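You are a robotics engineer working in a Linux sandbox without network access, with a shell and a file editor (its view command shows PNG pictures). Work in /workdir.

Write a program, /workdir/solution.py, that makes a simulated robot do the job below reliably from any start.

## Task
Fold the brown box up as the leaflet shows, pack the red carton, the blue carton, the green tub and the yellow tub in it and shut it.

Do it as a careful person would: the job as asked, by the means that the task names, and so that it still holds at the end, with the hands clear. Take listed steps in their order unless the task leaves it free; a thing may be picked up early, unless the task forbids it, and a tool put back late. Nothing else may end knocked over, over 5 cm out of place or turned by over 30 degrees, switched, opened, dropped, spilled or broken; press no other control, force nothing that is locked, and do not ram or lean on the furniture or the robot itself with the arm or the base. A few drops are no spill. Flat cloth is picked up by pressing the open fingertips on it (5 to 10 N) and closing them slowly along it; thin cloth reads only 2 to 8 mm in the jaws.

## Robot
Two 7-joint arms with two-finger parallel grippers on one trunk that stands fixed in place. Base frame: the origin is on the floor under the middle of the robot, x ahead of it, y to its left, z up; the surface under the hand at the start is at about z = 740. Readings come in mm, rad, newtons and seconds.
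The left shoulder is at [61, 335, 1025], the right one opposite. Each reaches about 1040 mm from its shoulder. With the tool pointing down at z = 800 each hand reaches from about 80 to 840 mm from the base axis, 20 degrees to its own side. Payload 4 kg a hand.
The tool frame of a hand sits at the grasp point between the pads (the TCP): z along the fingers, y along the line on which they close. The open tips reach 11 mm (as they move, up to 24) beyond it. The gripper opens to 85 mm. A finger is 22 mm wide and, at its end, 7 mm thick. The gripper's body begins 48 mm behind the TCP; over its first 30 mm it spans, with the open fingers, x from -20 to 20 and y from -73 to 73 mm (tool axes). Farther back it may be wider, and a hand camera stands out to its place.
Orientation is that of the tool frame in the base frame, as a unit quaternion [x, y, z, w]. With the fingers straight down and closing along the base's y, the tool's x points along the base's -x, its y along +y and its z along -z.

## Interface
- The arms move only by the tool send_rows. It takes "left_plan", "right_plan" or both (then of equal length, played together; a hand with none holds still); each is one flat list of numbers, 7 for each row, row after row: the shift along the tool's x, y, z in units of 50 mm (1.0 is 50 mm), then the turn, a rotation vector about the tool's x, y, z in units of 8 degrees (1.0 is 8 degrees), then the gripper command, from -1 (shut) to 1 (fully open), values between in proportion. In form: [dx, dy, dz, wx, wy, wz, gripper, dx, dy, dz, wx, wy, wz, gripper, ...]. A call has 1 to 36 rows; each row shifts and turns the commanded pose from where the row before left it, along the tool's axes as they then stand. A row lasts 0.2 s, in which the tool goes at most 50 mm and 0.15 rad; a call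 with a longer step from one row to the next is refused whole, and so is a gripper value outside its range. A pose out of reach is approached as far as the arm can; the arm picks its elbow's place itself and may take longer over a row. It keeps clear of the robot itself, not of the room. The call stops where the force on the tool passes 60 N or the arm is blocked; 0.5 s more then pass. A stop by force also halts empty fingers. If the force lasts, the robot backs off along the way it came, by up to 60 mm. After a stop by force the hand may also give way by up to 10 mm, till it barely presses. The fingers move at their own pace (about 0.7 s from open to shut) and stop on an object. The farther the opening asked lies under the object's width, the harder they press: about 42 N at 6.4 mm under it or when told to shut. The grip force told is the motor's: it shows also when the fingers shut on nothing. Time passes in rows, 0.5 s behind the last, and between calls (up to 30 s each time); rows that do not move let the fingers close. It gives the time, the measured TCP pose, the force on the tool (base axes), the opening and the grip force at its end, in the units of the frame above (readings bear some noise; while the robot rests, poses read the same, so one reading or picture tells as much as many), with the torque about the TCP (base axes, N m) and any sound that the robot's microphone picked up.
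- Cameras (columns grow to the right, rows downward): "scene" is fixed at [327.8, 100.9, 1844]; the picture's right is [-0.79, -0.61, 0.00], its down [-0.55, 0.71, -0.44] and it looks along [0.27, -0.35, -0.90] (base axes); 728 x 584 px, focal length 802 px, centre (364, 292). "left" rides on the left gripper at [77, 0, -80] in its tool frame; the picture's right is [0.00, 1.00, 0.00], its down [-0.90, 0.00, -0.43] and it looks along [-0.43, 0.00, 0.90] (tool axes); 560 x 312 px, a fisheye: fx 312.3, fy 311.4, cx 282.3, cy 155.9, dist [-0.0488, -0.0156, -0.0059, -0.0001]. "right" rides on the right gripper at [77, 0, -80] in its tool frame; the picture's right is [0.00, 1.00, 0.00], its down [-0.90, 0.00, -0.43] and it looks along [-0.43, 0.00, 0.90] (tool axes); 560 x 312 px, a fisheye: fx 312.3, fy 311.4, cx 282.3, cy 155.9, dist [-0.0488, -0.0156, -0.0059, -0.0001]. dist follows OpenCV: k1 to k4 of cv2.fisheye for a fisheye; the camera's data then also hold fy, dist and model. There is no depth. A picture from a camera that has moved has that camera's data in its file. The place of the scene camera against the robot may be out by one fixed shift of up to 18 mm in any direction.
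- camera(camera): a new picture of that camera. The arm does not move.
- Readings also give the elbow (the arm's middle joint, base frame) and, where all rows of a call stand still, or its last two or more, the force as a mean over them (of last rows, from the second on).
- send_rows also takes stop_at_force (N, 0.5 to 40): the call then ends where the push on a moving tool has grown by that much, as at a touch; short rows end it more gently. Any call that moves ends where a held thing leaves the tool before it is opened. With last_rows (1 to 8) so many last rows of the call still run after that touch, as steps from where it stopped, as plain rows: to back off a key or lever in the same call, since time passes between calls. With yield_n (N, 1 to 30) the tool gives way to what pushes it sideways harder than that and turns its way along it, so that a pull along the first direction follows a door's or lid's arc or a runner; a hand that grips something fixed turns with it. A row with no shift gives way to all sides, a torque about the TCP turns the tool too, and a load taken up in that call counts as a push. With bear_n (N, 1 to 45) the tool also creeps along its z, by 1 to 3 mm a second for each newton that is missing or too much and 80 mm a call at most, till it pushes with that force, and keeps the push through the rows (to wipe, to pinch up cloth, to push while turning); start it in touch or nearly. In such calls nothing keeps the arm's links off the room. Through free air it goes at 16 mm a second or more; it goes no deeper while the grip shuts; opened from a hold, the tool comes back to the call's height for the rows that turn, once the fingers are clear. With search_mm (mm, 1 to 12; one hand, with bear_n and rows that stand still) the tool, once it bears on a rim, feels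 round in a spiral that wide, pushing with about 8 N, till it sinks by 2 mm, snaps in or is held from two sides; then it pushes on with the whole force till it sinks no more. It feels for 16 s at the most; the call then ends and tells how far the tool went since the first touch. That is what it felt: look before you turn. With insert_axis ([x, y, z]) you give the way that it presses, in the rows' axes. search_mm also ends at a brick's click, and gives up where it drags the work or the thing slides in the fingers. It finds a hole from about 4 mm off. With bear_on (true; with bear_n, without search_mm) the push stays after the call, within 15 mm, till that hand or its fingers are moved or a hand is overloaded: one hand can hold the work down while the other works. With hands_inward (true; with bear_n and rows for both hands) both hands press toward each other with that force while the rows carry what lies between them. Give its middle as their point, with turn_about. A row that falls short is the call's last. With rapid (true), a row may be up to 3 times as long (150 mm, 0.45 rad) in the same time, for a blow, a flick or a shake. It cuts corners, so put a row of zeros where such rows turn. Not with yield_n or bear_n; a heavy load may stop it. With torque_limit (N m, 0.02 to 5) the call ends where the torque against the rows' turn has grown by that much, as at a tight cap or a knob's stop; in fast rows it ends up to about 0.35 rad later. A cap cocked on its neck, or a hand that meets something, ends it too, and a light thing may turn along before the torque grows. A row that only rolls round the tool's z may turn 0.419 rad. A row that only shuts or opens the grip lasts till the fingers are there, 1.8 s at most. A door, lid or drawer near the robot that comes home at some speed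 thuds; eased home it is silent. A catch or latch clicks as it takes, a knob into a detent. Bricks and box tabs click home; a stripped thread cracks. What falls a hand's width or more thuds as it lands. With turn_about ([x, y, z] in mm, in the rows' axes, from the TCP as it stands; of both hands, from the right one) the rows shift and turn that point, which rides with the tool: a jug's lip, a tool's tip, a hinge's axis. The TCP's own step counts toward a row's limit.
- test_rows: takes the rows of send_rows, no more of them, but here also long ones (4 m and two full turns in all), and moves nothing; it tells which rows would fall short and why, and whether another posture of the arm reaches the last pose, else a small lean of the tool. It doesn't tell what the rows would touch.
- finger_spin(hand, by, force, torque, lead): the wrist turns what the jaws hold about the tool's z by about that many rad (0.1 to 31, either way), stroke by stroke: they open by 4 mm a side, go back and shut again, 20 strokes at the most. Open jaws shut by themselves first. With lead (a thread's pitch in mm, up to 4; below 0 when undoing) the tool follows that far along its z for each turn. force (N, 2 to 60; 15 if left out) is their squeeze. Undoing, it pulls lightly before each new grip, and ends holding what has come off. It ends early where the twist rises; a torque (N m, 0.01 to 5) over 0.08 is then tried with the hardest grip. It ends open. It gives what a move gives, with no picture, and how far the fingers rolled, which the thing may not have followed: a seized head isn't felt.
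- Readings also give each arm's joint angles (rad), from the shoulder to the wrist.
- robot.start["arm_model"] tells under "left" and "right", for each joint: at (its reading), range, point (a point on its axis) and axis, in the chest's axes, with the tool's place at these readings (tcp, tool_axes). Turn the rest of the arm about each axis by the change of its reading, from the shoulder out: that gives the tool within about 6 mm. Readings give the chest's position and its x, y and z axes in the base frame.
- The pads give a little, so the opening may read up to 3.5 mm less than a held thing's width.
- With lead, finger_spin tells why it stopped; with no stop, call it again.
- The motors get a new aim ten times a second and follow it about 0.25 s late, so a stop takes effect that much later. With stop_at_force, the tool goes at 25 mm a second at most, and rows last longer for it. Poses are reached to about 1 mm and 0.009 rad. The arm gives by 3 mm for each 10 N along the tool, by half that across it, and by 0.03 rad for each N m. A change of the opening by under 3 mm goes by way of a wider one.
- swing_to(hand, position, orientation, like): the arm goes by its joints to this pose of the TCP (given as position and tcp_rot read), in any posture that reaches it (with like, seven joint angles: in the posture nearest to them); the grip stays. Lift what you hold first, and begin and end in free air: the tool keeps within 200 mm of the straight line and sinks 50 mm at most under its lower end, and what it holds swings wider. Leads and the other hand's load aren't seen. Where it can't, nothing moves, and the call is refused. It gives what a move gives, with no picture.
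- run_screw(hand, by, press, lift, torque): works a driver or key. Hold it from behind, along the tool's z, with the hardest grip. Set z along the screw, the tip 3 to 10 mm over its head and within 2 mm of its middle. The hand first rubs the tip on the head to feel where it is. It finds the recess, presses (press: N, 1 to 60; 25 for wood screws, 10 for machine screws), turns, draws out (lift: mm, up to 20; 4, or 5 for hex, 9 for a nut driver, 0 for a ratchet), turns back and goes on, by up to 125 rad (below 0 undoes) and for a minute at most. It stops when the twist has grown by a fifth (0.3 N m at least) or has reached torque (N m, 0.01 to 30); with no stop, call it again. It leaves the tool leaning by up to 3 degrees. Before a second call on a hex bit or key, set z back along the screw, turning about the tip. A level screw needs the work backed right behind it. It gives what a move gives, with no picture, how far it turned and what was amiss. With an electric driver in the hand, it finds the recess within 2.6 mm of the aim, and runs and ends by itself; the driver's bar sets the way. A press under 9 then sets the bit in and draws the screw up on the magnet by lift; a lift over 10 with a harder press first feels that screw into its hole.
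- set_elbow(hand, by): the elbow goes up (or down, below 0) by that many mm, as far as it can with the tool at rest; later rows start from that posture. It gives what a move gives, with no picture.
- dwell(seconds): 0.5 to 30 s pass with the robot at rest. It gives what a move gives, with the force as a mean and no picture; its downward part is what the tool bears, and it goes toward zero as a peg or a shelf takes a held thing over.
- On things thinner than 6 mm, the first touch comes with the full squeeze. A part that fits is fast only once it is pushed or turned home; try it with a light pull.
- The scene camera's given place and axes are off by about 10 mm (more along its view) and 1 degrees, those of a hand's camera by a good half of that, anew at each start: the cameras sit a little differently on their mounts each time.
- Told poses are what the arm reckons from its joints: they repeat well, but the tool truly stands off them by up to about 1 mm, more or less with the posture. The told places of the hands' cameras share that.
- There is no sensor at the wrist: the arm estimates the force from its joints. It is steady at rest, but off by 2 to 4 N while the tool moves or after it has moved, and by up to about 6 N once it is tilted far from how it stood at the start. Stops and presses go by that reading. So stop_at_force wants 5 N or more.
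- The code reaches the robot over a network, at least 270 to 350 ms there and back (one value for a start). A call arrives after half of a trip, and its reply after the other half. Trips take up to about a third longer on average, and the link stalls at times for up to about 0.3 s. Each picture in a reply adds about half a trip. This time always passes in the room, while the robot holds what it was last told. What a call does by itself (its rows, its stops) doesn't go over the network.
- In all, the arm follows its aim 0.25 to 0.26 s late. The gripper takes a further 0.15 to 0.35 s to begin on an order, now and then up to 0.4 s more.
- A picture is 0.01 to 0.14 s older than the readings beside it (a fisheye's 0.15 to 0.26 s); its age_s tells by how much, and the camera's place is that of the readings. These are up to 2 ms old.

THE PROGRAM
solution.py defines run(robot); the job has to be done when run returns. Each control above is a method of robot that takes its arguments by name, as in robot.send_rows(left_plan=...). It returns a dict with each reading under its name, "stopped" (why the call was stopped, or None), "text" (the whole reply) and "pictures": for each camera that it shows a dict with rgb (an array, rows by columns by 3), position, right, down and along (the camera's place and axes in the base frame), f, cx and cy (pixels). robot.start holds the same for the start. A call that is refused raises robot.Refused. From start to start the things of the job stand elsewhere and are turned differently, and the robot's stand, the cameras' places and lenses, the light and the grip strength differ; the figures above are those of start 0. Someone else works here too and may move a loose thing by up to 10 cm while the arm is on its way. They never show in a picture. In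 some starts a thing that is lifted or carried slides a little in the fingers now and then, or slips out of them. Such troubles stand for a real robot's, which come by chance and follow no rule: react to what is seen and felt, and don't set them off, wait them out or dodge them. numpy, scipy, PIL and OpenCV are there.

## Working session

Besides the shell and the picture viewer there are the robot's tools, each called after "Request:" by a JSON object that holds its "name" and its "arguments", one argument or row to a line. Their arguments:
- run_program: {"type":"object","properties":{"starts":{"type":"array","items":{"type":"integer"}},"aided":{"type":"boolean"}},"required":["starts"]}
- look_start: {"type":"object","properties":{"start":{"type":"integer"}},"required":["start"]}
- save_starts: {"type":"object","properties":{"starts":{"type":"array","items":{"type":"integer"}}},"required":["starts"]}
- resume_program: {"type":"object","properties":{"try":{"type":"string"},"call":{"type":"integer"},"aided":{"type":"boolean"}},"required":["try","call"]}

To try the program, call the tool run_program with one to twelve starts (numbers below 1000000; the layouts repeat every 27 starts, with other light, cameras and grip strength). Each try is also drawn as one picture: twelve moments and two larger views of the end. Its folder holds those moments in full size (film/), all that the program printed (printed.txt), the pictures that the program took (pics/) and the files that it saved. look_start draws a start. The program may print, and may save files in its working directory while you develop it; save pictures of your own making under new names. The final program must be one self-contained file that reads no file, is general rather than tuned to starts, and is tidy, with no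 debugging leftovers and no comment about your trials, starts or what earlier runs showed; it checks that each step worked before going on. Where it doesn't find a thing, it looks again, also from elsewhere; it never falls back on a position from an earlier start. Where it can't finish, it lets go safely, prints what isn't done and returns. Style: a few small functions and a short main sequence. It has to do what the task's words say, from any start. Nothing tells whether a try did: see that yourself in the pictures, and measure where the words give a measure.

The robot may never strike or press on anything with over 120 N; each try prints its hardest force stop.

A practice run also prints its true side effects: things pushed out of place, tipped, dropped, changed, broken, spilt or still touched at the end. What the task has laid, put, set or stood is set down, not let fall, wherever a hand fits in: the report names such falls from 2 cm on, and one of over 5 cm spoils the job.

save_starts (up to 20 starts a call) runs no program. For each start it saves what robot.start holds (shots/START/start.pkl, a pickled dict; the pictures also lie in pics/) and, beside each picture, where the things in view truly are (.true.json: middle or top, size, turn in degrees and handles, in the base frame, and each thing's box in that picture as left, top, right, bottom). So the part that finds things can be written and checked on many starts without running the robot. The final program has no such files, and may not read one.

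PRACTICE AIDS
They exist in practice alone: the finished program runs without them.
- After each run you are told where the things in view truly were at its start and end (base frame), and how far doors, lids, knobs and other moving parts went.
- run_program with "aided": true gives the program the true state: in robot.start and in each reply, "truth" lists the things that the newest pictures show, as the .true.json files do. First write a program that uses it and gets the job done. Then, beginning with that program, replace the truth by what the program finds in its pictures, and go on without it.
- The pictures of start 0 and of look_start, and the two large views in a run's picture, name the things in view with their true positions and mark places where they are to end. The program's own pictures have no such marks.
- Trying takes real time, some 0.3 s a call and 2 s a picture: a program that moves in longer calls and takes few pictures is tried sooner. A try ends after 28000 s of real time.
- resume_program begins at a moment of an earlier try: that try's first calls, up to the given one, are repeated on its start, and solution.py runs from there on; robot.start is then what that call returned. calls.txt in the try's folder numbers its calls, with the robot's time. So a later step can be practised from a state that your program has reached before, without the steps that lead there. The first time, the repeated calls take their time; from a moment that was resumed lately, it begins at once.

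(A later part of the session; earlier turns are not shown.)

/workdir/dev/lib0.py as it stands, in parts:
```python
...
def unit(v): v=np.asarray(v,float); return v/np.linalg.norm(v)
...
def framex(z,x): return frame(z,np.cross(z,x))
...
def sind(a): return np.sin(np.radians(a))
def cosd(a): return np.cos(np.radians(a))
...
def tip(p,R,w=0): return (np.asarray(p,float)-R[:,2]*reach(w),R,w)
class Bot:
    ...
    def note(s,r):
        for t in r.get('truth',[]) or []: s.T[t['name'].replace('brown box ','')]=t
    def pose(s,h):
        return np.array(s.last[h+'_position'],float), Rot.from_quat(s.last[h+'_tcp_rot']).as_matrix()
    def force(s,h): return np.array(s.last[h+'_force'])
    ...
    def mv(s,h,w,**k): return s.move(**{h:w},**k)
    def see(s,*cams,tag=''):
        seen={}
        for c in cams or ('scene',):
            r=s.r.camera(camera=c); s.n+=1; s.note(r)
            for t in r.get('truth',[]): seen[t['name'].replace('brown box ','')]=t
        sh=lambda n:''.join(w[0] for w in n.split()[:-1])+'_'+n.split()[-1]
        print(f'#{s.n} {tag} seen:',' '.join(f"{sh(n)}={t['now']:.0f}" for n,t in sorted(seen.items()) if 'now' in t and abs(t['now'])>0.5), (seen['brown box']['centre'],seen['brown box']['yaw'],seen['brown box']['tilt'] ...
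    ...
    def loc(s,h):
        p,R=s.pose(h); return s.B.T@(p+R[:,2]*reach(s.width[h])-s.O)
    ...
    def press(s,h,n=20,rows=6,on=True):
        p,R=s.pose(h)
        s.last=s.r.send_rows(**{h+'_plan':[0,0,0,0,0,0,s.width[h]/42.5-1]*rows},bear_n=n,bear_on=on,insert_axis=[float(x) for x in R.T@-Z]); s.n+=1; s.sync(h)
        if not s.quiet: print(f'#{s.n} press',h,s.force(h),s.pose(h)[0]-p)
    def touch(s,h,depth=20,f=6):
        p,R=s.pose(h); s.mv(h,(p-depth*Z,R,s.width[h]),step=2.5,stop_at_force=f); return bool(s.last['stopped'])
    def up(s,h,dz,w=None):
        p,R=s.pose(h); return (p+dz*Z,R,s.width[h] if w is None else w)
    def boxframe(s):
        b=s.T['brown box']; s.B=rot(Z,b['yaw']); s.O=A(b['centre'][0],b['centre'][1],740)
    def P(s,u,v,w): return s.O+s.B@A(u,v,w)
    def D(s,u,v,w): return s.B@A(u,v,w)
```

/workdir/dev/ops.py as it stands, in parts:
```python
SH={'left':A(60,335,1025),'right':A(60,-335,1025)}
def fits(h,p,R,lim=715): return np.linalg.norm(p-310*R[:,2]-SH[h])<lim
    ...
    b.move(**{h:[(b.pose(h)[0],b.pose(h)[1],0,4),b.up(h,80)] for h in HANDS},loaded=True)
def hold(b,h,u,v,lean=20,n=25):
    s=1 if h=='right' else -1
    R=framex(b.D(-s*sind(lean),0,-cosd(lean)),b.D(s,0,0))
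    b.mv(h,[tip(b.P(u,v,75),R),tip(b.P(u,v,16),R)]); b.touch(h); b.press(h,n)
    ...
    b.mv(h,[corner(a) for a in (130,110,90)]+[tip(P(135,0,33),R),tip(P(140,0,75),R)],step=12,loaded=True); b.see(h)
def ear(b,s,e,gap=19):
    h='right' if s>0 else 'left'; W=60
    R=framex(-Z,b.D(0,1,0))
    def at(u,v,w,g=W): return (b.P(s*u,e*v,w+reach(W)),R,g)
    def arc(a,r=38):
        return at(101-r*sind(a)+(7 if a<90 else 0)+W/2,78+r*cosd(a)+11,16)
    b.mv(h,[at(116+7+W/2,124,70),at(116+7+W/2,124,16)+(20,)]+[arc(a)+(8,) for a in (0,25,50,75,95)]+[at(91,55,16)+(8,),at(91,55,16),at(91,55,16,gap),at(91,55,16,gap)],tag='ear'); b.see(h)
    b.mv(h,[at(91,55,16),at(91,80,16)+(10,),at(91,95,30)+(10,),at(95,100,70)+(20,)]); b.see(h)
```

Request:
{"name": "resume_program", "arguments": {
  "try": "012_start0",
  "call": 28,
  "aided": true
}}

```text
start 0: the program ran to its end; ended at 119 s after 50 calls; force stops 0; side effects: ox box is still touched; ox box right side is still touched; picture: runs/013_start0/film.png
truly, at the start (base frame, mm): brown box middle [587.0, -235.0, 741.0], turned -82.0 degrees; red carton middle [726.0, 82.0, 756.0], turned -54.0 degrees; brown box inside top [589.0, -235.0, 743.0], turned -82.0 degrees; blue carton middle [640.0, -41.0, 756.0], turned 77.0 degrees; green tub middle [454.0, -489.0, 756.0], turned 27.0 degrees; yellow tub middle [631.0, -500.0, 756.0], turned 78.0 degrees; brown box right front ear middle [499.0, -368.0, 741.0], turned to -0.0 degrees (shut 90.0, open 0.0); brown box right side middle [605.0, -353.0, 741.0], turned to 0.0 degrees (shut 90.0, open 0.0); pivot pin middle [707.0, 462.0, 749.0], turned -90.0 degrees; brown box front wall middle [484.0, -250.0, 741.0], turned to -0.0 degrees (shut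 90.0, open 0.0); brown box wall top middle [458.0, -254.0, 741.0], turned to -0.0 degrees (shut 90.0, open 0.0); brown box inner wall middle [433.0, -258.0, 741.0], turned to 0.0 degrees (shut 90.0, open 0.0); ball knob middle [715.0, 392.0, 754.0], turned -90.0 degrees; brown box right back ear middle [707.0, -337.0, 741.0], turned to 0.0 degrees (shut 90.0, open 0.0); red lever middle [775.0, 517.0, 756.0], turned -93.0 degrees; brown box back wall middle [690.0, -220.0, 741.0], turned to -0.0 degrees (shut 90.0, open 0.0)
truly, at the end (base frame, mm): brown box middle [522.0, -188.0, 741.0], turned -85.0 degrees; red carton middle [660.0, -641.0, 756.0], turned -90.0 degrees; brown box inside top [524.0, -188.0, 743.0], turned -85.0 degrees; blue carton middle [532.0, -621.0, 756.0], turned 0.0 degrees; green tub middle [454.0, -489.0, 756.0], turned 27.0 degrees; yellow tub middle [631.0, -500.0, 756.0], turned 78.0 degrees; brown box right side middle [532.0, -306.0, 747.0], turned to 14.5 degrees (shut 90.0, open 0.0); brown box left side middle [511.0, -69.0, 742.0], turned to 0.2 degrees (shut 90.0, open 0.0); brown box right back ear middle [636.0, -297.0, 747.0], turned to 0.3 degrees (shut 90.0, open 0.0); brown box right front ear middle [426.0, -315.0, 747.0], turned to 0.0 degrees (shut 90.0, open 0.0); brown box back wall middle [626.0, -179.0, 741.0], turned to 0.1 degrees (shut 90.0, open 0.0); brown box front wall middle [418.0, -197.0, 742.0], turned to 0.0 degrees (shut 90.0, open 0.0); brown box left back ear middle [615.0, -61.0, 742.0], turned to 0.4 degrees (shut 90.0, open 0.0); brown box left front ear middle [405.0, -79.0, 742.0], turned to 0.1 degrees (shut 90.0, open 0.0); brown box wall top middle [392.0, -200.0, 742.0], turned to 0.0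 degrees (shut 90.0, open 0.0); brown box inner wall middle [367.0, -202.0, 742.0], turned to 0.0 degrees (shut 90.0, open 0.0)
truly, parts that move: brown box right front ear turns from 90 (shut) to 0 (open) degrees: -0 at the start, -0 to -0 on the way, 0 at the end; brown box right side turns from 90 (shut) to 0 (open) degrees: 0 at the start, 0 to 14.5 on the way, 14.5 at the end; brown box front wall turns from 90 (shut) to 0 (open) degrees: -0 at the start, -0 to 0.1 on the way, 0 at the end; brown box wall top turns from 90 (shut) to 0 (open) degrees: -0 at the start, -0 to -0 on the way, 0 at the end; brown box inner wall turns from 90 (shut) to 0 (open) degrees: 0 at the start, 0 to 0 on the way, 0 at the end; brown box right back ear turns from 90 (shut) to 0 (open) degrees: 0 at the start, 0 to 0.3 on the way, 0.3 at the end; brown box back wall turns from 90 (shut) to 0 (open) degrees: -0 at the start, -0 to 0.1 on the way, 0.1 at the end; brown box left front ear turns from 90 (shut) to 0 (open) degrees: -0 at the start, -0 to 0.1 on the way, 0.1 at the end
 -191.0, 741.0]
150 0 [151.8  -0.4  -0.3] [ 1.8 -0.5  0.2] [-5.4 -4.3 24. ] [-44.    1.2   6.9] 0.0 [521.0, -191.0, 741.0]
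148 0 [151.8  -0.4  -0.1] [4.8 0.1 0.1] [-5.7 -4.2 23.8] [-44.    1.2   6.9] 0.3 [521.0, -191.0, 741.0]
146.5 0 [151.9  -0.4  -0.3] [ 6.8 -0.6  0.4] [-5.7 -4.  23.8] [-44.    1.3   6.9] 0.0 [521.0, -191.0, 741.0]
146.48888888888888 1 [151.7  -0.2   0.1] [ 6.5 -0.4 -0.2] [-5.6 -4.  24. ] [-44.    1.3   6.9] 0.5 [521.0, -191.0, 741.0]
146.45555555555555 2 [151.7  -0.1   1.3] [ 6.4  0.  -0.6] [-5.8 -4.1 23.9] [-44.    1.3   6.9] 1.8 [521.0, -191.0, 741.0]
146.4 3 [151.8  -0.4   2.2] [ 6.2  0.1 -1.4] [-5.9 -4.2 24.1] [-44.    1.4   6.9] 2.9 [521.0, -191.0, 741.0]
146.32222222222222 4 [151.7  -0.5   2.9] [ 6.2  0.5 -1.5] [-5.7 -4.1 24.1] [-44.    1.4   6.9] 3.8 [521.0, -191.0, 741.0]
146.1 6 [151.2  -0.4   4.8] [ 6.5  0.7 -2. ] [-5.5 -4.2 23.9] [-44.    1.4   6.9] 6.3 [521.0, -191.0, 741.0]
145.7888888888889 8 [151.4  -0.3   6.5] [ 6.4  1.  -2.5] [-5.5 -4.2 24. ] [-44.    1.4   6.9] 8.3 [521.0, -191.0, 741.0]
160 10 [159.9  -0.4   9.7] [-1.1 -0.3 -0.2] [-5.3 -4.1 23.9] [-44.    1.5   6.9] 0.6 [521.0, -191.0, 741.0]
160 0 [159.8  -0.3  -0.2] [-0.1  0.6  0.6] [-5.2 -3.5 23.9] [-43.9   1.6   7.1] 0.6 [521.0, -191.0, 741.0]
152 0 [152.   -0.3  -0.1] [ 0.1  0.8 -0.1] [-4.9 -3.5 24. ] [-43.9   1.6   7.1] 0.6 [521.0, -191.0, 741.0]
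148 0 [151.9  -0.3  -0.1] [ 5.1  1.5 -0.2] [-4.8 -3.4 24.2] [-43.8   1.7   7.1] 0.7 [521.0, -191.0, 741.0]
144 0 [151.9  -0.3  -0.1] [10.4 -0.8  1. ] [-5.1 -3.2 24.1] [-43.8   1.7   7.1] 0.5 [521.0, -191.0, 741.0]
140 0 [149.9   0.3   0.1] [12.8  0.2  0.8] [-6.8 -3.  24. ] [-44.9   2.8   7.1] 0.5 [522.0, -189.0, 741.0]
139.98888888888888 1 [149.8   0.3   0.6] [12.5  0.7  0.2] [-6.9 -3.4 24.2] [-45.    3.    7.1] 1.2 [522.0, -189.0, 741.0]
139.95555555555555 2 [149.5   0.3   1.6] [12.5  1.3  0. ] [-6.8 -3.2 24.1] [-45.1   3.    7.1] 2.7 [522.0, -189.0, 741.0]
139.9 3 [149.3   0.5   2.8] [12.3  1.3 -0.9] [-7.3 -3.1 24.2] [-45.1   3.    7.1] 4.0 [522.0, -188.0, 741.0]
139.82222222222222 4 [149.2   0.1   3.8] [12.3  1.5 -1. ] [-7.3 -3.2 24. ] [-45.2   3.    7.1] 5.2 [522.0, -188.0, 741.0]
139.6 6 [149.    0.4   5.4] [11.9  2.1 -0.8] [-7.1 -3.2 23.9] [-45.2   3.1   7.1] 7.2 [522.0, -188.0, 741.0]
139.2888888888889 8 [148.6   0.2   7.2] [12.2  1.7 -1. ] [-7.1 -3.1 24.1] [-45.3   3.1   7.1] 9.5 [522.0, -188.0, 741.0]
138.4 12 [147.7   0.2  10.8] [11.9  1.  -2.2] [-7.4 -3.1 23.8] [-45.3   3.1   7.1] 14.5 [522.0, -188.0, 741.0]
```

```bash
cd /workdir/dev; cat > e7.py <<'EOF'
def ang(b,h,name):
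    r=b.r.camera(camera=h); b.n+=1; b.note(r)
    for t in r['truth']:
        if t['name']=='brown box '+name: return t['now']
def run(robot):
    b=Bot(robot,28); b.quiet=True
    b.see('right','scene'); b.boxframe()
    b.press('left',42)
    h='right'; R=b.pose(h)[1]
    z0=b.loc(h)[2]
    def go(u,w,n=2,look=True):
        b.mv(h,[tip(b.P(u,0,z0+w),R)+(3,)]*n,loaded=True)
        print(f'{u:.1f} {w:.1f}',(b.loc(h)-[0,0,z0])[::2],(b.B.T@b.force(h))[::2],b.loc('left'),look and ang(b,h,'right side'))
    go(152,0,look=False); go(139,0)
    for a in (5,10,15,20,25,30,35): go(107+(45-13)*cosd(a),(45-0)*sind(a))
    go(150,27); go(160,10,look=False); go(160,1,look=False)
    for a in (20,30,40,50,60,70,80): go(107+(45-8)*cosd(a),45*sind(a)-10)
    for u in (105,100,95,90,85,80): go(u,30-(105-u)*0.4)
    go(120,33); go(140,60)
EOF
cat lib0.py ops.py e7.py > ../solution.py
```

```text
(no output)
```

Request:
{"name": "resume_program", "arguments": {
  "try": "012_start0",
  "call": 28,
  "aided": true
}}

```text
start 0: the program ran to its end; ended at 137 s after 54 calls; force stops 0; side effects: ox box is still touched; picture: runs/014_start0/film.png
truly, at the start (base frame, mm): brown box middle [587.0, -235.0, 741.0], turned -82.0 degrees; red carton middle [726.0, 82.0, 756.0], turned -54.0 degrees; brown box inside top [589.0, -235.0, 743.0], turned -82.0 degrees; blue carton middle [640.0, -41.0, 756.0], turned 77.0 degrees; green tub middle [454.0, -489.0, 756.0], turned 27.0 degrees; yellow tub middle [631.0, -500.0, 756.0], turned 78.0 degrees; brown box right front ear middle [499.0, -368.0, 741.0], turned to -0.0 degrees (shut 90.0, open 0.0); brown box right side middle [605.0, -353.0, 741.0], turned to 0.0 degrees (shut 90.0, open 0.0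); pivot pin middle [707.0, 462.0, 749.0], turned -90.0 degrees; brown box front wall middle [484.0, -250.0, 741.0], turned to -0.0 degrees (shut 90.0, open 0.0); brown box wall top middle [458.0, -254.0, 741.0], turned to -0.0 degrees (shut 90.0, open 0.0); brown box inner wall middle [433.0, -258.0, 741.0], turned to 0.0 degrees (shut 90.0, open 0.0); ball knob middle [715.0, 392.0, 754.0], turned -90.0 degrees; brown box right back ear middle [707.0, -337.0, 741.0], turned to 0.0 degrees (shut 90.0, open 0.0); red lever middle [775.0, 517.0, 756.0], turned -93.0 degrees; brown box back wall middle [690.0, -220.0, 741.0], turned to -0.0 degrees (shut 90.0, open 0.0)
truly, at the end (base frame, mm): brown box middle [523.0, -192.0, 741.0], turned -85.0 degrees; red carton middle [660.0, -641.0, 756.0], turned -90.0 degrees; brown box inside top [525.0, -192.0, 743.0], turned -85.0 degrees; blue carton middle [532.0, -621.0, 756.0], turned 0.0 degrees; green tub middle [454.0, -489.0, 756.0], turned 27.0 degrees; yellow tub middle [631.0, -500.0, 756.0], turned 78.0 degrees; brown box right side middle [533.0, -293.0, 764.0], turned to 77.9 degrees (shut 90.0, open 0.0); brown box left side middle [513.0, -74.0, 742.0], turned to 0.2 degrees (shut 90.0, open 0.0); brown box back wall middle [627.0, -183.0, 741.0], turned to 0.1 degrees (shut 90.0, open 0.0); brown box front wall middle [420.0, -202.0, 742.0], turned to 0.1 degrees (shut 90.0, open 0.0); brown box left back ear middle [616.0, -65.0, 742.0], turned to 0.4 degrees (shut 90.0, open 0.0); brown box right front ear middle [426.0, -304.0, 763.0], turned to -1.3 degrees (shut 90.0, open 0.0); brown box right back ear middle [636.0, -284.0, 763.0], turned to -1.3 degrees (shut 90.0, open 0.0); brown box left front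 ear middle [406.0, -84.0, 742.0], turned to 0.1 degrees (shut 90.0, open 0.0); brown box wall top middle [394.0, -204.0, 742.0], turned to 0.0 degrees (shut 90.0, open 0.0); brown box inner wall middle [368.0, -207.0, 742.0], turned to 0.0 degrees (shut 90.0, open 0.0)
truly, parts that move: brown box right front ear turns from 90 (shut) to 0 (open) degrees: -0 at the start, -6.5 to -0 on the way, -1.3 at the end; brown box right side turns from 90 (shut) to 0 (open) degrees: 0 at the start, 0 to 137.9 on the way, 77.9 at the end; brown box front wall turns from 90 (shut) to 0 (open) degrees: -0 at the start, -0 to 0.1 on the way, 0.1 at the end; brown box wall top turns from 90 (shut) to 0 (open) degrees: -0 at the start, -0 to -0 on the way, 0 at the end; brown box inner wall turns from 90 (shut) to 0 (open) degrees: 0 at the start, 0 to 0 on the way, 0 at the end; brown box right back ear turns from 90 (shut) to 0 (open) degrees: 0 at the start, -6.4 to 0.3 on the way, -1.3 at the end; brown box back wall turns from 90 (shut) to 0 (open) degrees: -0 at the start, -0 to 0.1 on the way, 0.1 at the end; brown box left side turns from 90 (shut) to 0 (open) degrees: 0.1 at the start, 0.1 to 0.2 on the way, 0.2 at the end
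#30  seen:  ([521.0, -191.0, 741.0], -85.0, 0)
152.0 0.0 [152.3   0.5] [-0.6  0.5] [-43.6   1.6   6.6] False
139.0 0.0 [152.3   0.1] [16.1  0.6] [-43.5   1.7   6.6] 0.0
138.9 3.9 [151.9   3. ] [16.  -0.6] [-43.5   1.8   6.6] 4.2
138.5 7.8 [151.6   7.2] [15.7 -0.2] [-43.6   1.9   6.6] 9.5
137.9 11.6 [150.6  10.6] [16.3 -0.3] [-43.6   1.9   6.6] 13.9
137.1 15.4 [149.2  15.5] [15.8  0.9] [-43.6   2.    6.6] 20.3
136.0 19.0 [147.5  19.2] [15.2  1.7] [-43.6   2.1   6.6] 25.6
134.7 22.5 [145.7  23.4] [14.2  2.7] [-43.6   2.1   6.6] 31.2
133.2 25.8 [143.1  27.2] [12.5  3.4] [-43.7   2.2   6.8] 37.2
150.0 27.0 [149.9  26.2] [-0.9  0.3] [-43.6   2.4   6.8] 15.2
160.0 10.0 [159.5   9.6] [-0.7  0.4] [-43.3   2.6   6.8] False
160.0 1.0 [160.    0.5] [-0.3  0. ] [-43.2   2.7   6.8] False
141.8 5.4 [150.    6.4] [10.6  1.1] [-43.    2.9   6.9] 20.4
139.0 12.5 [147.   13.7] [10.2  2.1] [-43.    3.    6.9] 30.5
135.3 18.9 [142.9  19.7] [9.1 1.8] [-43.    3.1   6.9] 40.1
130.8 24.5 [137.2  25.8] [8.  2.8] [-43.    3.1   6.9] 50.8
125.5 29.0 [129.8  30.2] [6.6 3.1] [-43.    3.2   6.9] 62.7
119.7 32.3 [123.1  32.9] [3.8 2.9] [-42.9   3.3   6.9] 72.0
113.4 34.3 [115.8  34.7] [3.2 1.7] [-42.9   3.3   6.9] 81.8
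105.0 30.0 [109.1  30.9] [3.9 1.9] [-42.8   3.4   6.9] 91.4
100.0 28.0 [103.1  29.3] [3.  3.9] [-42.9   3.3   6.7] 103.0
95.0 26.0 [97.9 27.8] [3.4 4.3] [-42.9   3.3   6.7] 114.0
90.0 24.0 [92.8 25.4] [3.6 2.4] [-42.8   3.4   6.7] 124.7
85.0 22.0 [89.1 22.3] [4.3 1.9] [-42.8   3.4   6.7] 134.2
80.0 20.0 [87.6 21.7] [9. 3.] [-42.8   3.5   6.7] 137.9
120.0 33.0 [120.9  32.9] [-1.  -0.4] [-42.5   3.7   6.7] 77.9
140.0 60.0 [140.8  59.9] [-0.9 -0.1] [-42.3   3.7   6.7] 77.9
```

```bash
cd /workdir; cat $(ls -d runs/* | tail -1)/printed.txt
```

```text
#30  seen:  ([521.0, -191.0, 741.0], -85.0, 0)
152.0 0.0 [152.3   0.5] [-0.6  0.5] [-43.6   1.6   6.6] False
139.0 0.0 [152.3   0.1] [16.1  0.6] [-43.5   1.7   6.6] 0.0
138.9 3.9 [151.9   3. ] [16.  -0.6] [-43.5   1.8   6.6] 4.2
138.5 7.8 [151.6   7.2] [15.7 -0.2] [-43.6   1.9   6.6] 9.5
137.9 11.6 [150.6  10.6] [16.3 -0.3] [-43.6   1.9   6.6] 13.9
137.1 15.4 [149.2  15.5] [15.8  0.9] [-43.6   2.    6.6] 20.3
136.0 19.0 [147.5  19.2] [15.2  1.7] [-43.6   2.1   6.6] 25.6
134.7 22.5 [145.7  23.4] [14.2  2.7] [-43.6   2.1   6.6] 31.2
133.2 25.8 [143.1  27.2] [12.5  3.4] [-43.7   2.2   6.8] 37.2
150.0 27.0 [149.9  26.2] [-0.9  0.3] [-43.6   2.4   6.8] 15.2
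160.0 10.0 [159.5   9.6] [-0.7  0.4] [-43.3   2.6   6.8] False
160.0 1.0 [160.    0.5] [-0.3  0. ] [-43.2   2.7   6.8] False
141.8 5.4 [150.    6.4] [10.6  1.1] [-43.    2.9   6.9] 20.4
139.0 12.5 [147.   13.7] [10.2  2.1] [-43.    3.    6.9] 30.5
135.3 18.9 [142.9  19.7] [9.1 1.8] [-43.    3.1   6.9] 40.1
130.8 24.5 [137.2  25.8] [8.  2.8] [-43.    3.1   6.9] 50.8
125.5 29.0 [129.8  30.2] [6.6 3.1] [-43.    3.2   6.9] 62.7
119.7 32.3 [123.1  32.9] [3.8 2.9] [-42.9   3.3   6.9] 72.0
113.4 34.3 [115.8  34.7] [3.2 1.7] [-42.9   3.3   6.9] 81.8
105.0 30.0 [109.1  30.9] [3.9 1.9] [-42.8   3.4   6.9] 91.4
100.0 28.0 [103.1  29.3] [3.  3.9] [-42.9   3.3   6.7] 103.0
95.0 26.0 [97.9 27.8] [3.4 4.3] [-42.9   3.3   6.7] 114.0
90.0 24.0 [92.8 25.4] [3.6 2.4] [-42.8   3.4   6.7] 124.7
85.0 22.0 [89.1 22.3] [4.3 1.9] [-42.8   3.4   6.7] 134.2
80.0 20.0 [87.6 21.7] [9. 3.] [-42.8   3.5   6.7] 137.9
120.0 33.0 [120.9  32.9] [-1.  -0.4] [-42.5   3.7   6.7] 77.9
140.0 60.0 [140.8  59.9] [-0.9 -0.1] [-42.3   3.7   6.7] 77.9
```

```bash
cd /workdir/dev; python - <<'EOF'
s=open('ops.py').read()
i=s.index('def hold('); j=s.index('def ear(')
new='''def leaned(h,p,x,z0=-Z,lim=712):
    rad=unit((p-SH[h])*[1,1,0])
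    for a in range(0,50,2):
        R=framex(unit(z0*cosd(a)+rad*sind(a)),x)
        if all(fits(h,p+(dz-24)*-R[:,2]*0+dz*Z-24*R[:,2],R,lim) for dz in (0,60)): break
    return R
def hold(b,h,u,v,lean=20,n=42,high=75):
    s=1 if h=='right' else -1
    R=leaned(h,b.P(u,v,0),b.D(s,0,0),b.D(-s*sind(lean),0,-cosd(lean)))
    b.mv(h,[tip(b.P(u,v,high),R),tip(b.P(u,v,16),R)]); b.touch(h); b.press(h,n)
def leave(b,h,v=0):
    s=1 if h=='right' else -1
    R=leaned(h,b.P(s*190,v,40),b.D(s,0,0))
    b.mv(h,[b.up(h,4)+(2,),b.up(h,70),tip(b.P(s*190,v,100),R)])
def crease(b,h,hinge,out,L,top,shift=0,pre=13):
    o=b.D(*out,0); H=b.P(*hinge,0); along=np.cross(Z,o)
    R=leaned(h,H+(L+18)*o,o)
    def at(r,w,k=0): return tip(H+r*o+(w+z0)*Z+11*R[:,0]+k*shift*along,R)
    z0=0; b.mv(h,[at(L+6,70),at(L+6,9)]); b.touch(h)
    z0=b.pose(h)[0][2]-at(L+6,0)[0][2]
    way=[at(L-pre,0)+(3,)]*3+[at((L-pre)*cosd(a),L*sind(a))+(2.5,) for a in (8,16,24,32)]
    way+=[at(L+3,L*sind(32))+(8,),at(L+6,2,1)+(10,)]
    way+=[at((L-8)*cosd(a),L*sind(a)-9,1)+(5,) for a in (20,35,50,65,80)]
    r=L-12
    arc=lambda a: at(r*cosd(a)+1.5*sind(a),1.5+r*sind(a)-1.5*cosd(a),1)
    way+=[arc(a)+(6,) for a in list(range(95,top,15))+[top]*3]
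    b.mv(h,way,tag='crease'); b.see(h)
    b.mv(h,[arc(a) for a in range(top-20,89,-20)]+[at(25,r,1),at(30,75,1)],step=14,loaded=True); b.see(h)
'''
open('ops.py','w').write(s[:i]+new+s[j:])
EOF
cat > e8.py <<'EOF'
def run(robot):
    b=Bot(robot,23); b.quiet=True
    b.see('scene'); b.boxframe()
    hold(b,'left',-45,0); b.see('right'); b.boxframe(); crease(b,'right',(96.5,0),(1,0),45,148)
    leave(b,'left'); hold(b,'right',45,0); b.see('left'); b.boxframe(); crease(b,'left',(-96.5,0),(-1,0),45,148)
    ear(b,-1,-1); b.see('scene'); ear(b,-1,1); b.see('scene')
EOF
cat lib0.py ops.py e8.py > ../solution.py
```

```text
(no output)
```

Request:
{"name": "resume_program", "arguments": {
  "try": "012_start0",
  "call": 23,
  "aided": true
}}

```text
start 0: the program ran to its end; ended at 148 s after 34 calls; force stops 0; side effects: ox box is still touched; picture: runs/015_start0/film.png
truly, at the start (base frame, mm): brown box middle [587.0, -235.0, 741.0], turned -82.0 degrees; red carton middle [726.0, 82.0, 756.0], turned -54.0 degrees; brown box inside top [589.0, -235.0, 743.0], turned -82.0 degrees; blue carton middle [640.0, -41.0, 756.0], turned 77.0 degrees; green tub middle [454.0, -489.0, 756.0], turned 27.0 degrees; yellow tub middle [631.0, -500.0, 756.0], turned 78.0 degrees; brown box right front ear middle [499.0, -368.0, 741.0], turned to -0.0 degrees (shut 90.0, open 0.0); brown box right side middle [605.0, -353.0, 741.0], turned to 0.0 degrees (shut 90.0, open 0.0); pivot pin middle [707.0, 462.0, 749.0], turned -90.0 degrees; brown box front wall middle [484.0, -250.0, 741.0], turned to -0.0 degrees (shut 90.0, open 0.0); brown box wall top middle [458.0, -254.0, 741.0], turned to -0.0 degrees (shut 90.0, open 0.0); brown box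 inner wall middle [433.0, -258.0, 741.0], turned to 0.0 degrees (shut 90.0, open 0.0); ball knob middle [715.0, 392.0, 754.0], turned -90.0 degrees; brown box right back ear middle [707.0, -337.0, 741.0], turned to 0.0 degrees (shut 90.0, open 0.0); red lever middle [775.0, 517.0, 756.0], turned -93.0 degrees; brown box back wall middle [690.0, -220.0, 741.0], turned to -0.0 degrees (shut 90.0, open 0.0)
truly, at the end (base frame, mm): brown box middle [526.0, -192.0, 741.0], turned -85.0 degrees; red carton middle [660.0, -641.0, 756.0], turned -90.0 degrees; brown box inside top [527.0, -192.0, 743.0], turned -85.0 degrees; blue carton middle [532.0, -621.0, 756.0], turned 0.0 degrees; green tub middle [454.0, -489.0, 756.0], turned 27.0 degrees; yellow tub middle [631.0, -500.0, 756.0], turned 78.0 degrees; brown box right side middle [535.0, -295.0, 763.0], turned to 73.3 degrees (shut 90.0, open 0.0); brown box left back ear middle [597.0, -106.0, 771.0], turned to 88.5 degrees (shut 90.0, open 0.0); brown box left side middle [517.0, -89.0, 763.0], turned to 71.1 degrees (shut 90.0, open 0.0); brown box right back ear middle [638.0, -286.0, 763.0], turned to -0.6 degrees (shut 90.0, open 0.0); brown box right front ear middle [428.0, -304.0, 763.0], turned to -0.5 degrees (shut 90.0, open 0.0); brown box front wall middle [422.0, -201.0, 742.0], turned to 0.1 degrees (shut 90.0, open 0.0); brown box back wall middle [630.0, -183.0, 741.0], turned to 0.2 degrees (shut 90.0, open 0.0); brown box left lid wing middle [722.0, -66.0, 742.0], turned to 0.0 degrees (shut 90.0, open 0.0); brown box wall top middle [396.0, -204.0, 742.0], turned to 0.0 degrees (shut 90.0, open 0.0); brown box left front ear middle [440.0, -123.0, 772.0], turned to 87.2 degrees (shut 90.0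, open 0.0)
truly, parts that move: brown box right front ear turns from 90 (shut) to 0 (open) degrees: -0 at the start, -8.5 to -0 on the way, -0.5 at the end; brown box right side turns from 90 (shut) to 0 (open) degrees: 0 at the start, 0 to 138.8 on the way, 73.3 at the end; brown box front wall turns from 90 (shut) to 0 (open) degrees: -0 at the start, -0 to 0.1 on the way, 0.1 at the end; brown box wall top turns from 90 (shut) to 0 (open) degrees: -0 at the start, -0 to -0 on the way, 0 at the end; brown box inner wall turns from 90 (shut) to 0 (open) degrees: 0 at the start, 0 to 0 on the way, 0 at the end; brown box right back ear turns from 90 (shut) to 0 (open) degrees: 0 at the start, -8.5 to 0.3 on the way, -0.6 at the end; brown box back wall turns from 90 (shut) to 0 (open) degrees: -0 at the start, -0 to 0.2 on the way, 0.2 at the end; brown box left front ear turns from 90 (shut) to 0 (open) degrees: -0 at the start, -6.6 to 158.6 on the way, 87.2 at the end
#24  seen:  ([520.0, -190.0, 742.0], -85.0, 0)
#28  seen:  ([521.0, -191.0, 741.0], -85.0, 0)
#32 t=87.8 crease Fl[-8 10 40] | r e[ 0.5 -3.5  3.9] 0d w0 Fr[-1 -5  9] 
#33  seen: rb_ear=-8 rf_ear=-8 r_side=139 ([522.0, -192.0, 741.0], -85.0, 0)
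#35  seen: rb_ear=-1 r_side=73 ([522.0, -192.0, 741.0], -85.0, 0)
#40  seen: rb_ear=-1 r_side=73 ([522.0, -192.0, 741.0], -85.0, 0)
#44 t=118.5 crease | l e[0.9 2.9 3.9] 0d w0 Fl[-1  5  7] Fr[-8 -3 41] 
#45  seen: lb_ear=-7 lf_ear=-7 l_side=138 rb_ear=-1 r_side=73 ([524.0, -193.0, 741.0], -85.0, 0)
#47  seen: l_side=73 rb_ear=-1 r_side=73 ([525.0, -193.0, 741.0], -85.0, 0)
#48 t=132.0 ear | l e[ 0.2 -0.4  0.5] 0d w17 Fl[0 0 1] Fr[-8 -2 41] 
#49  seen: lf_ear=158 l_side=86 rb_ear=-1 r_side=73 ([525.0, -193.0, 741.0], -85.0, 0)
#51  seen: lf_ear=87 l_side=72 rb_ear=-1 r_side=73 ([525.0, -193.0, 741.0], -85.0, 0)
#52  seen: lf_ear=87 l_side=72 rb_ear=-1 r_side=73 ([525.0, -193.0, 741.0], -85.0, 0)
#53 t=143.8 ear | l e[ 0.3  0.7 -0.2] 0d w18 Fl[2 1 1] Fr[-7 -2 41] 
#54  seen: lb_ear=162 lf_ear=87 l_side=85 rb_ear=-1 r_side=73 ([526.0, -192.0, 741.0], -85.0, 0)
#56  seen: lb_ear=88 lf_ear=87 l_side=71 rb_ear=-1 r_side=73 ([526.0, -192.0, 741.0], -85.0, 0)
#57  seen: lb_ear=88 lf_ear=87 l_side=71 rb_ear=-1 r_side=73 ([526.0, -192.0, 741.0], -85.0, 0)
```

View /workdir/runs/015_start0/film.png

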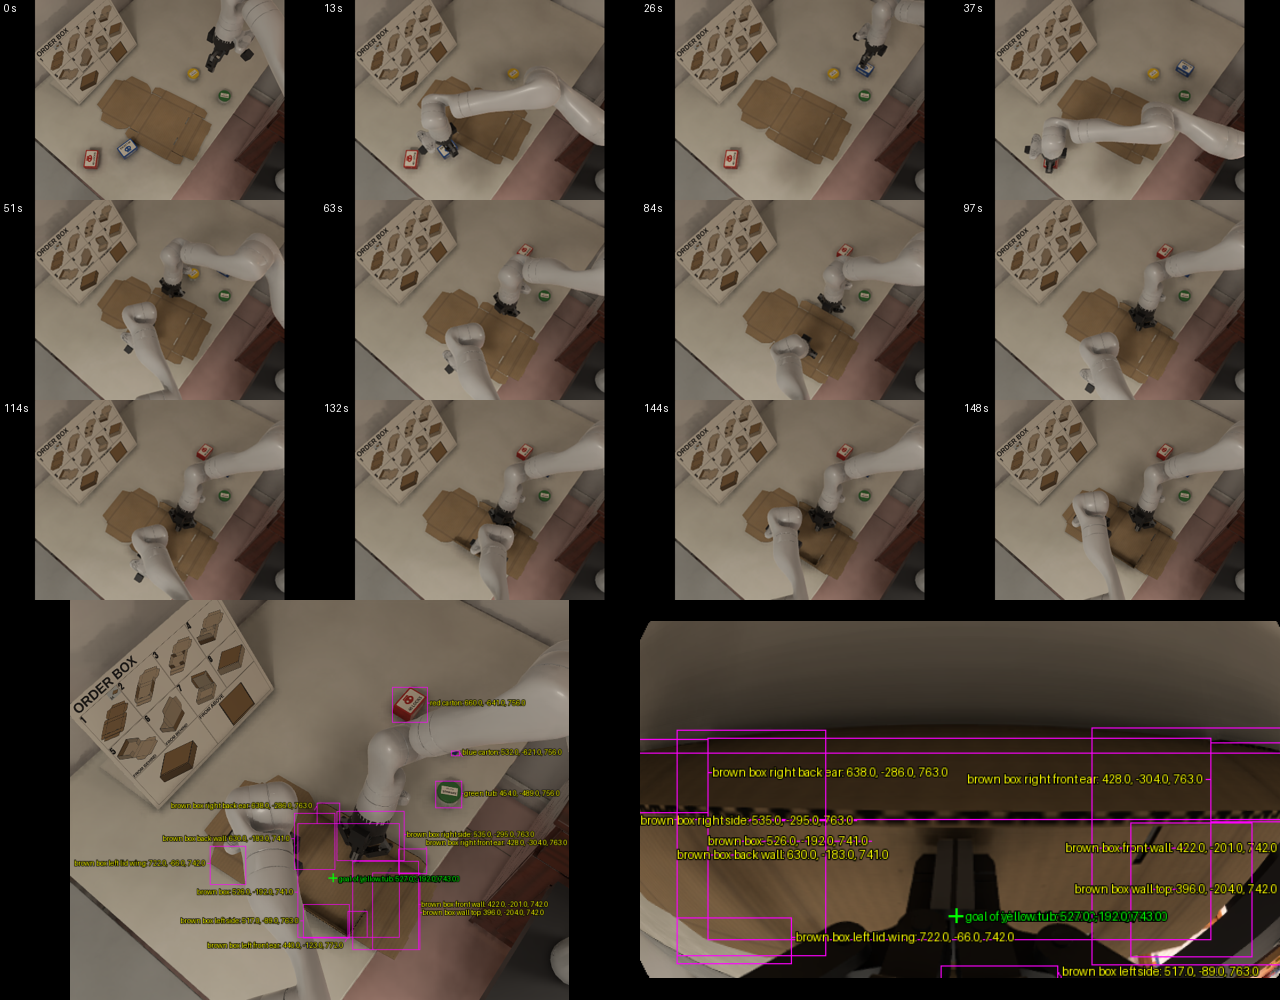

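```bash
cd /workdir/dev; cat >> ops.py <<'EOF'
def front(b,u=5):
    h='right'; L=94; W=44
    def lead(v,w,g=W,lean=0,back=True):
        R=framex(b.D(0,sind(lean),-cosd(lean)),b.D(1,0,0))
        return tip(b.P(u,v,w+z0)+R[:,1]*(g/2+7*back),R,g)
    z0=0; b.mv(h,[lead(-81.5-L-7,70,0),lead(-81.5-L-7,9,0)]); hit=b.touch(h,12)
    z0=b.loc(h)[2] if hit else 0; print('front table',hit,z0)
    at=lambda r,w,g:lead(-81.5-r,w,g)
    way=[at(L+7,0,0)]+[at(L-8,0,0)+(3,)]*3+[at((L-8)*cosd(a),L*sind(a),0)+(4,) for a in (8,16,24,32)]
    way+=[at(L+25,L*sind(32),0)+(10,),at(L+8,20,W)+(10,),at(L+8,8,W)+(5,),at(L+8,8,W)]
    b.mv(h,way,tag='bite'); b.see(h,'scene')
    way=[at((L-5)*cosd(a),L*sind(a)-13,W)+(7,) for a in (15,30,45,60,75,90)]
    b.mv(h,way,tag='up'); b.see(h,'left')
    for way in ([lead(-66,75),lead(-53,66,lean=8)],[lead(-46,52,lean=15)],[lead(-44,38,lean=8,back=False)],[lead(-44,26,back=False)],[lead(-58,22,28,back=False)]*3,[lead(-69,18,16,back=False)]*3,[lead(-74,18,7,back=False)]*3):
        b.mv(h,[w+(6,) for w in way],tag='roll',loaded=True); b.see(h)
    b.see('left')
    b.mv(h,[lead(-66,18,24,back=False)]*4+[lead(-66,80,24,back=False)+(15,)],loaded=True); b.see(h,'scene')
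EOF
sed -i 's/def ear(b,s,e,gap=19)/def ear(b,s,e,gap=21)/' ops.py
cat > e9.py <<'EOF'
def run(robot):
    b=Bot(robot,57); b.quiet=True
    b.see('scene'); b.boxframe()
    leave(b,'right'); hold(b,'left',-35,20); b.see('right'); b.boxframe()
    ear(b,1,1); ear(b,1,-1); b.boxframe()
    front(b)
EOF
cat lib0.py ops.py e9.py > ../solution.py; tail -3 ../runs/015_start0/calls.txt
```

```text
55 147.2 s send_rows
56 147.5 s camera
57 148.0 s camera
```

Request:
{"name": "resume_program", "arguments": {
  "try": "015_start0",
  "call": 57,
  "aided": true
}}

```text
start 0: the program ran to its end; ended at 227 s after 41 calls; force stops 0; side effects: ox box is still touched; picture: runs/016_start0/film.png
truly, at the start (base frame, mm): brown box middle [587.0, -235.0, 741.0], turned -82.0 degrees; red carton middle [726.0, 82.0, 756.0], turned -54.0 degrees; brown box inside top [589.0, -235.0, 743.0], turned -82.0 degrees; blue carton middle [640.0, -41.0, 756.0], turned 77.0 degrees; green tub middle [454.0, -489.0, 756.0], turned 27.0 degrees; yellow tub middle [631.0, -500.0, 756.0], turned 78.0 degrees; brown box right front ear middle [499.0, -368.0, 741.0], turned to -0.0 degrees (shut 90.0, open 0.0); brown box right side middle [605.0, -353.0, 741.0], turned to 0.0 degrees (shut 90.0, open 0.0); pivot pin middle [707.0, 462.0, 749.0], turned -90.0 degrees; brown box front wall middle [484.0, -250.0, 741.0], turned to -0.0 degrees (shut 90.0, open 0.0); brown box wall top middle [458.0, -254.0, 741.0], turned to -0.0 degrees (shut 90.0, open 0.0); brown box inner wall middle [433.0, -258.0, 741.0], turned to 0.0 degrees (shut 90.0, open 0.0); ball knob middle [715.0, 392.0, 754.0], turned -90.0 degrees; brown box right back ear middle [707.0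, -337.0, 741.0], turned to 0.0 degrees (shut 90.0, open 0.0); red lever middle [775.0, 517.0, 756.0], turned -93.0 degrees; brown box back wall middle [690.0, -220.0, 741.0], turned to -0.0 degrees (shut 90.0, open 0.0)
truly, at the end (base frame, mm): brown box middle [532.0, -199.0, 741.0], turned -85.0 degrees; red carton middle [660.0, -641.0, 756.0], turned -90.0 degrees; brown box inside top [534.0, -199.0, 743.0], turned -85.0 degrees; blue carton middle [532.0, -621.0, 756.0], turned 0.0 degrees; yellow tub middle [631.0, -500.0, 756.0], turned 78.0 degrees; brown box left side middle [523.0, -96.0, 763.0], turned to 71.0 degrees (shut 90.0, open 0.0); brown box left back ear middle [603.0, -113.0, 771.0], turned to 88.4 degrees (shut 90.0, open 0.0); brown box back wall middle [636.0, -190.0, 741.0], turned to 0.2 degrees (shut 90.0, open 0.0); brown box left front ear middle [446.0, -130.0, 772.0], turned to 87.1 degrees (shut 90.0, open 0.0); brown box front wall middle [428.0, -208.0, 742.0], turned to 0.6 degrees (shut 90.0, open 0.0); brown box wall top middle [402.0, -211.0, 742.0], turned to -1.0 degrees (shut 90.0, open 0.0); brown box inner wall middle [377.0, -213.0, 742.0], turned to -0.7 degrees (shut 90.0, open 0.0); brown box right front ear middle [435.0, -312.0, 763.0], turned to -0.8 degrees (shut 90.0, open 0.0); brown box right back ear middle [620.0, -270.0, 770.0], turned to 83.4 degrees (shut 90.0, open 0.0); brown box right side middle [541.0, -302.0, 763.0], turned to 73.4 degrees (shut 90.0, open 0.0); brown box lid middle [734.0, -181.0, 742.0], turned to -0.2 degrees (shut 90.0, open 0.0)
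truly, parts that move: brown box right front ear turns from 90 (shut) to 0 (open) degrees: -0 at the start, -8.5 to -0 on the way, -0.8 at the end; brown box right side turns from 90 (shut) to 0 (open) degrees: 0 at the start, 0 to 138.8 on the way, 73.4 at the end; brown box front wall turns from 90 (shut) to 0 (open) degrees: -0 at the start, -0 to 0.6 on the way, 0.6 at the end; brown box wall top turns from 90 (shut) to 0 (open) degrees: -0 at the start, -1 to -0 on the way, -1 at the end; brown box inner wall turns from 90 (shut) to 0 (open) degrees: 0 at the start, -0.7 to 0 on the way, -0.7 at the end; brown box right back ear turns from 90 (shut) to 0 (open) degrees: 0 at the start, -8.5 to 155 on the way, 83.4 at the end; brown box back wall turns from 90 (shut) to 0 (open) degrees: -0 at the start, -0 to 0.2 on the way, 0.2 at the end; brown box left side turns from 90 (shut) to 0 (open) degrees: -0.2 at the start, -0.2 to 137.8 on the way, 71 at the end
_ear=88 lf_ear=87 l_side=71 rb_ear=83 r_side=71 ([528.0, -196.0, 741.0], -85.0, 0)
#68 t=181.6 ear Fl[-7  8 41] | r e[ 0.8 -0.6  0.4] 0d w21 Fr[ 0 -1  0] 
#69  seen: lb_ear=88 lf_ear=87 l_side=71 rb_ear=83 rf_ear=-1 r_side=87 ([530.0, -197.0, 741.0], -85.0, 0)
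#71  seen: lb_ear=88 lf_ear=87 l_side=71 rb_ear=83 rf_ear=-1 r_side=74 ([530.0, -197.0, 741.0], -85.0, 0)
front table False 0
#75 t=200.3 bite Fl[-3  5 41] | r e[ 0.6  0.  -0.2] 0d w44 Fr[1 1 0] 
#77  seen: f_wall=1 i_wall=-1 lb_ear=88 lf_ear=87 l_side=71 rb_ear=83 rf_ear=-1 r_side=74 w_top=-1 ([531.0, -198.0, 741.0], -85.0, 0)
#78 t=206.8 up Fl[-3  4 40] | r e[ 0.3 -0.2  0. ] 0d w44 Fr[ 0  1 -1] 
#80  seen: f_wall=1 i_wall=-1 lb_ear=88 lf_ear=87 l_side=71 rb_ear=83 rf_ear=-1 r_side=74 w_top=-1 ([531.0, -199.0, 741.0], -85.0, 0)
#81 t=209.8 roll Fl[-3  4 40] | r e[ 0.2  0.3 -0.5] 0d w44 Fr[-1  1  0] 
#82  seen: f_wall=1 i_wall=-1 lb_ear=88 lf_ear=87 l_side=71 rb_ear=83 rf_ear=-1 r_side=74 w_top=-1 ([532.0, -199.0, 741.0], -85.0, 0)
#83 t=211.9 roll Fl[-3  4 40] | r e[ 0.1 -0.3  0.1] 0d w44 Fr[-1  1  0] 
#84  seen: f_wall=1 i_wall=-1 lb_ear=88 lf_ear=87 l_side=71 rb_ear=83 rf_ear=-1 r_side=74 w_top=-1 ([532.0, -199.0, 741.0], -85.0, 0)
#85 t=213.8 roll Fl[-3  4 40] | r e[ 0.3 -0.1 -0.3] 0d w44 Fr[0 1 0] 
#86  seen: f_wall=1 i_wall=-1 lb_ear=88 lf_ear=87 l_side=71 rb_ear=83 rf_ear=-1 r_side=74 w_top=-1 ([532.0, -199.0, 741.0], -85.0, 0)
#87 t=215.5 roll Fl[-3  4 39] | r e[-0.1  0.3 -0.2] 0d w44 Fr[-1  1  0] 
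#88  seen: f_wall=1 i_wall=-1 lb_ear=88 lf_ear=87 l_side=71 rb_ear=83 rf_ear=-1 r_side=74 w_top=-1 ([532.0, -199.0, 741.0], -85.0, 0)
#89 t=217.6 roll Fl[-3  5 41] | r e[-0.1 -0.   0. ] 0d w28 Fr[0 1 1] 
#90  seen: f_wall=1 i_wall=-1 lb_ear=88 lf_ear=87 l_side=71 rb_ear=83 rf_ear=-1 r_side=74 w_top=-1 ([532.0, -199.0, 741.0], -85.0, 0)
#91 t=219.4 roll Fl[-2  4 41] | r e[-0.2 -0.1 -0.2] 1d w16 Fr[0 1 0] 
#92  seen: f_wall=1 i_wall=-1 lb_ear=88 lf_ear=87 l_side=71 rb_ear=83 rf_ear=-1 r_side=74 w_top=-1 ([532.0, -199.0, 741.0], -85.0, 0)
#93 t=221.8 roll Fl[-2  4 41] | r e[ 0.1  0.2 -0.4] 0d w7 Fr[0 2 0] 
#94  seen: f_wall=1 i_wall=-1 lb_ear=88 lf_ear=87 l_side=71 rb_ear=83 rf_ear=-1 r_side=74 w_top=-1 ([532.0, -199.0, 741.0], -85.0, 0)
#95  seen: f_wall=1 i_wall=-1 lb_ear=88 lf_ear=87 l_side=71 rb_ear=83 rf_ear=-1 r_side=74 w_top=-1 ([532.0, -199.0, 741.0], -85.0, 0)
#98  seen: f_wall=1 i_wall=-1 lb_ear=88 lf_ear=87 l_side=71 rb_ear=83 rf_ear=-1 r_side=73 w_top=-1 ([532.0, -199.0, 741.0], -85.0, 0)
```

```bash
cd /workdir; head -12 runs/016_start0/printed.txt; ls runs/016_start0/pics | grep png | tr '\n' ' '; cat > dev/sheet.py <<'EOF'
import sys,cv2,glob,numpy as np
run=glob.glob(f'/workdir/runs/{sys.argv[1]}*')[0]; fs=sorted(glob.glob(run+'/pics/*.png'))
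sel=[fs[int(a)] if a.lstrip('-').isdigit() else glob.glob(f'{run}/pics/{a}*.png')[0] for a in sys.argv[2:]]
ims=[]
for f in sel:
    im=cv2.imread(f); g=min(2.5,110/max(im.mean(),1)); im=np.clip(im*max(g,1),0,255).astype(np.uint8)
    if im.shape[0]>400: im=cv2.resize(im,(560,449),interpolation=cv2.INTER_AREA)
    cv2.putText(im,f.split('/')[-1][:-4],(5,18),0,0.6,(0,255,255),1); ims.append(im)
n=3 if len(ims)>4 else 2
rows=[]
for i in range(0,len(ims),n):
    r=ims[i:i+n]; H=max(x.shape[0] for x in r)
    r=[np.pad(x,((0,H-x.shape[0]),(0,0),(0,0))) for x in r]; r+=[np.zeros_like(r[0])]*(n-len(r)); rows.append(np.hstack(r))
cv2.imwrite('/workdir/v/a.png',np.vstack(rows))
EOF
python dev/sheet.py 016 4 5 6 7 8 9 10 11 -1
```

```text
#58  seen: lb_ear=88 lf_ear=87 l_side=71 rb_ear=-1 r_side=73 ([526.0, -192.0, 741.0], -85.0, 0)
#63  seen: lb_ear=88 lf_ear=87 l_side=71 rb_ear=-1 r_side=73 ([527.0, -195.0, 741.0], -85.0, 0)
#64 t=169.7 ear Fl[-9  9 40] | r e[ 0.1 -0.1  0. ] 0d w22 Fr[0 1 1] 
#65  seen: lb_ear=88 lf_ear=87 l_side=71 rb_ear=155 r_side=85 ([528.0, -196.0, 741.0], -85.0, 0)
#67  seen: lb_ear=88 lf_ear=87 l_side=71 rb_ear=83 r_side=71 ([528.0, -196.0, 741.0], -85.0, 0)
#68 t=181.6 ear Fl[-7  8 41] | r e[ 0.8 -0.6  0.4] 0d w21 Fr[ 0 -1  0] 
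#69  seen: lb_ear=88 lf_ear=87 l_side=71 rb_ear=83 rf_ear=-1 r_side=87 ([530.0, -197.0, 741.0], -85.0, 0)
#71  seen: lb_ear=88 lf_ear=87 l_side=71 rb_ear=83 rf_ear=-1 r_side=74 ([530.0, -197.0, 741.0], -85.0, 0)
front table False 0
#75 t=200.3 bite Fl[-3  5 41] | r e[ 0.6  0.  -0.2] 0d w44 Fr[1 1 0] 
#77  seen: f_wall=1 i_wall=-1 lb_ear=88 lf_ear=87 l_side=71 rb_ear=83 rf_ear=-1 r_side=74 w_top=-1 ([531.0, -198.0, 741.0], -85.0, 0)
#78 t=206.8 up Fl[-3  4 40] | r e[ 0.3 -0.2  0. ] 0d w44 Fr[ 0  1 -1] 
080_scene.png 081_scene.png 087_right.png 090_right.png 092_right.png 095_right.png 097_right.png 103_right.png 104_scene.png 106_right.png 107_left.png 109_right.png 112_right.png 114_right.png 116_right.png 118_right.png 120_right.png 122_right.png 123_left.png 126_right.png 127_scene.png 
```

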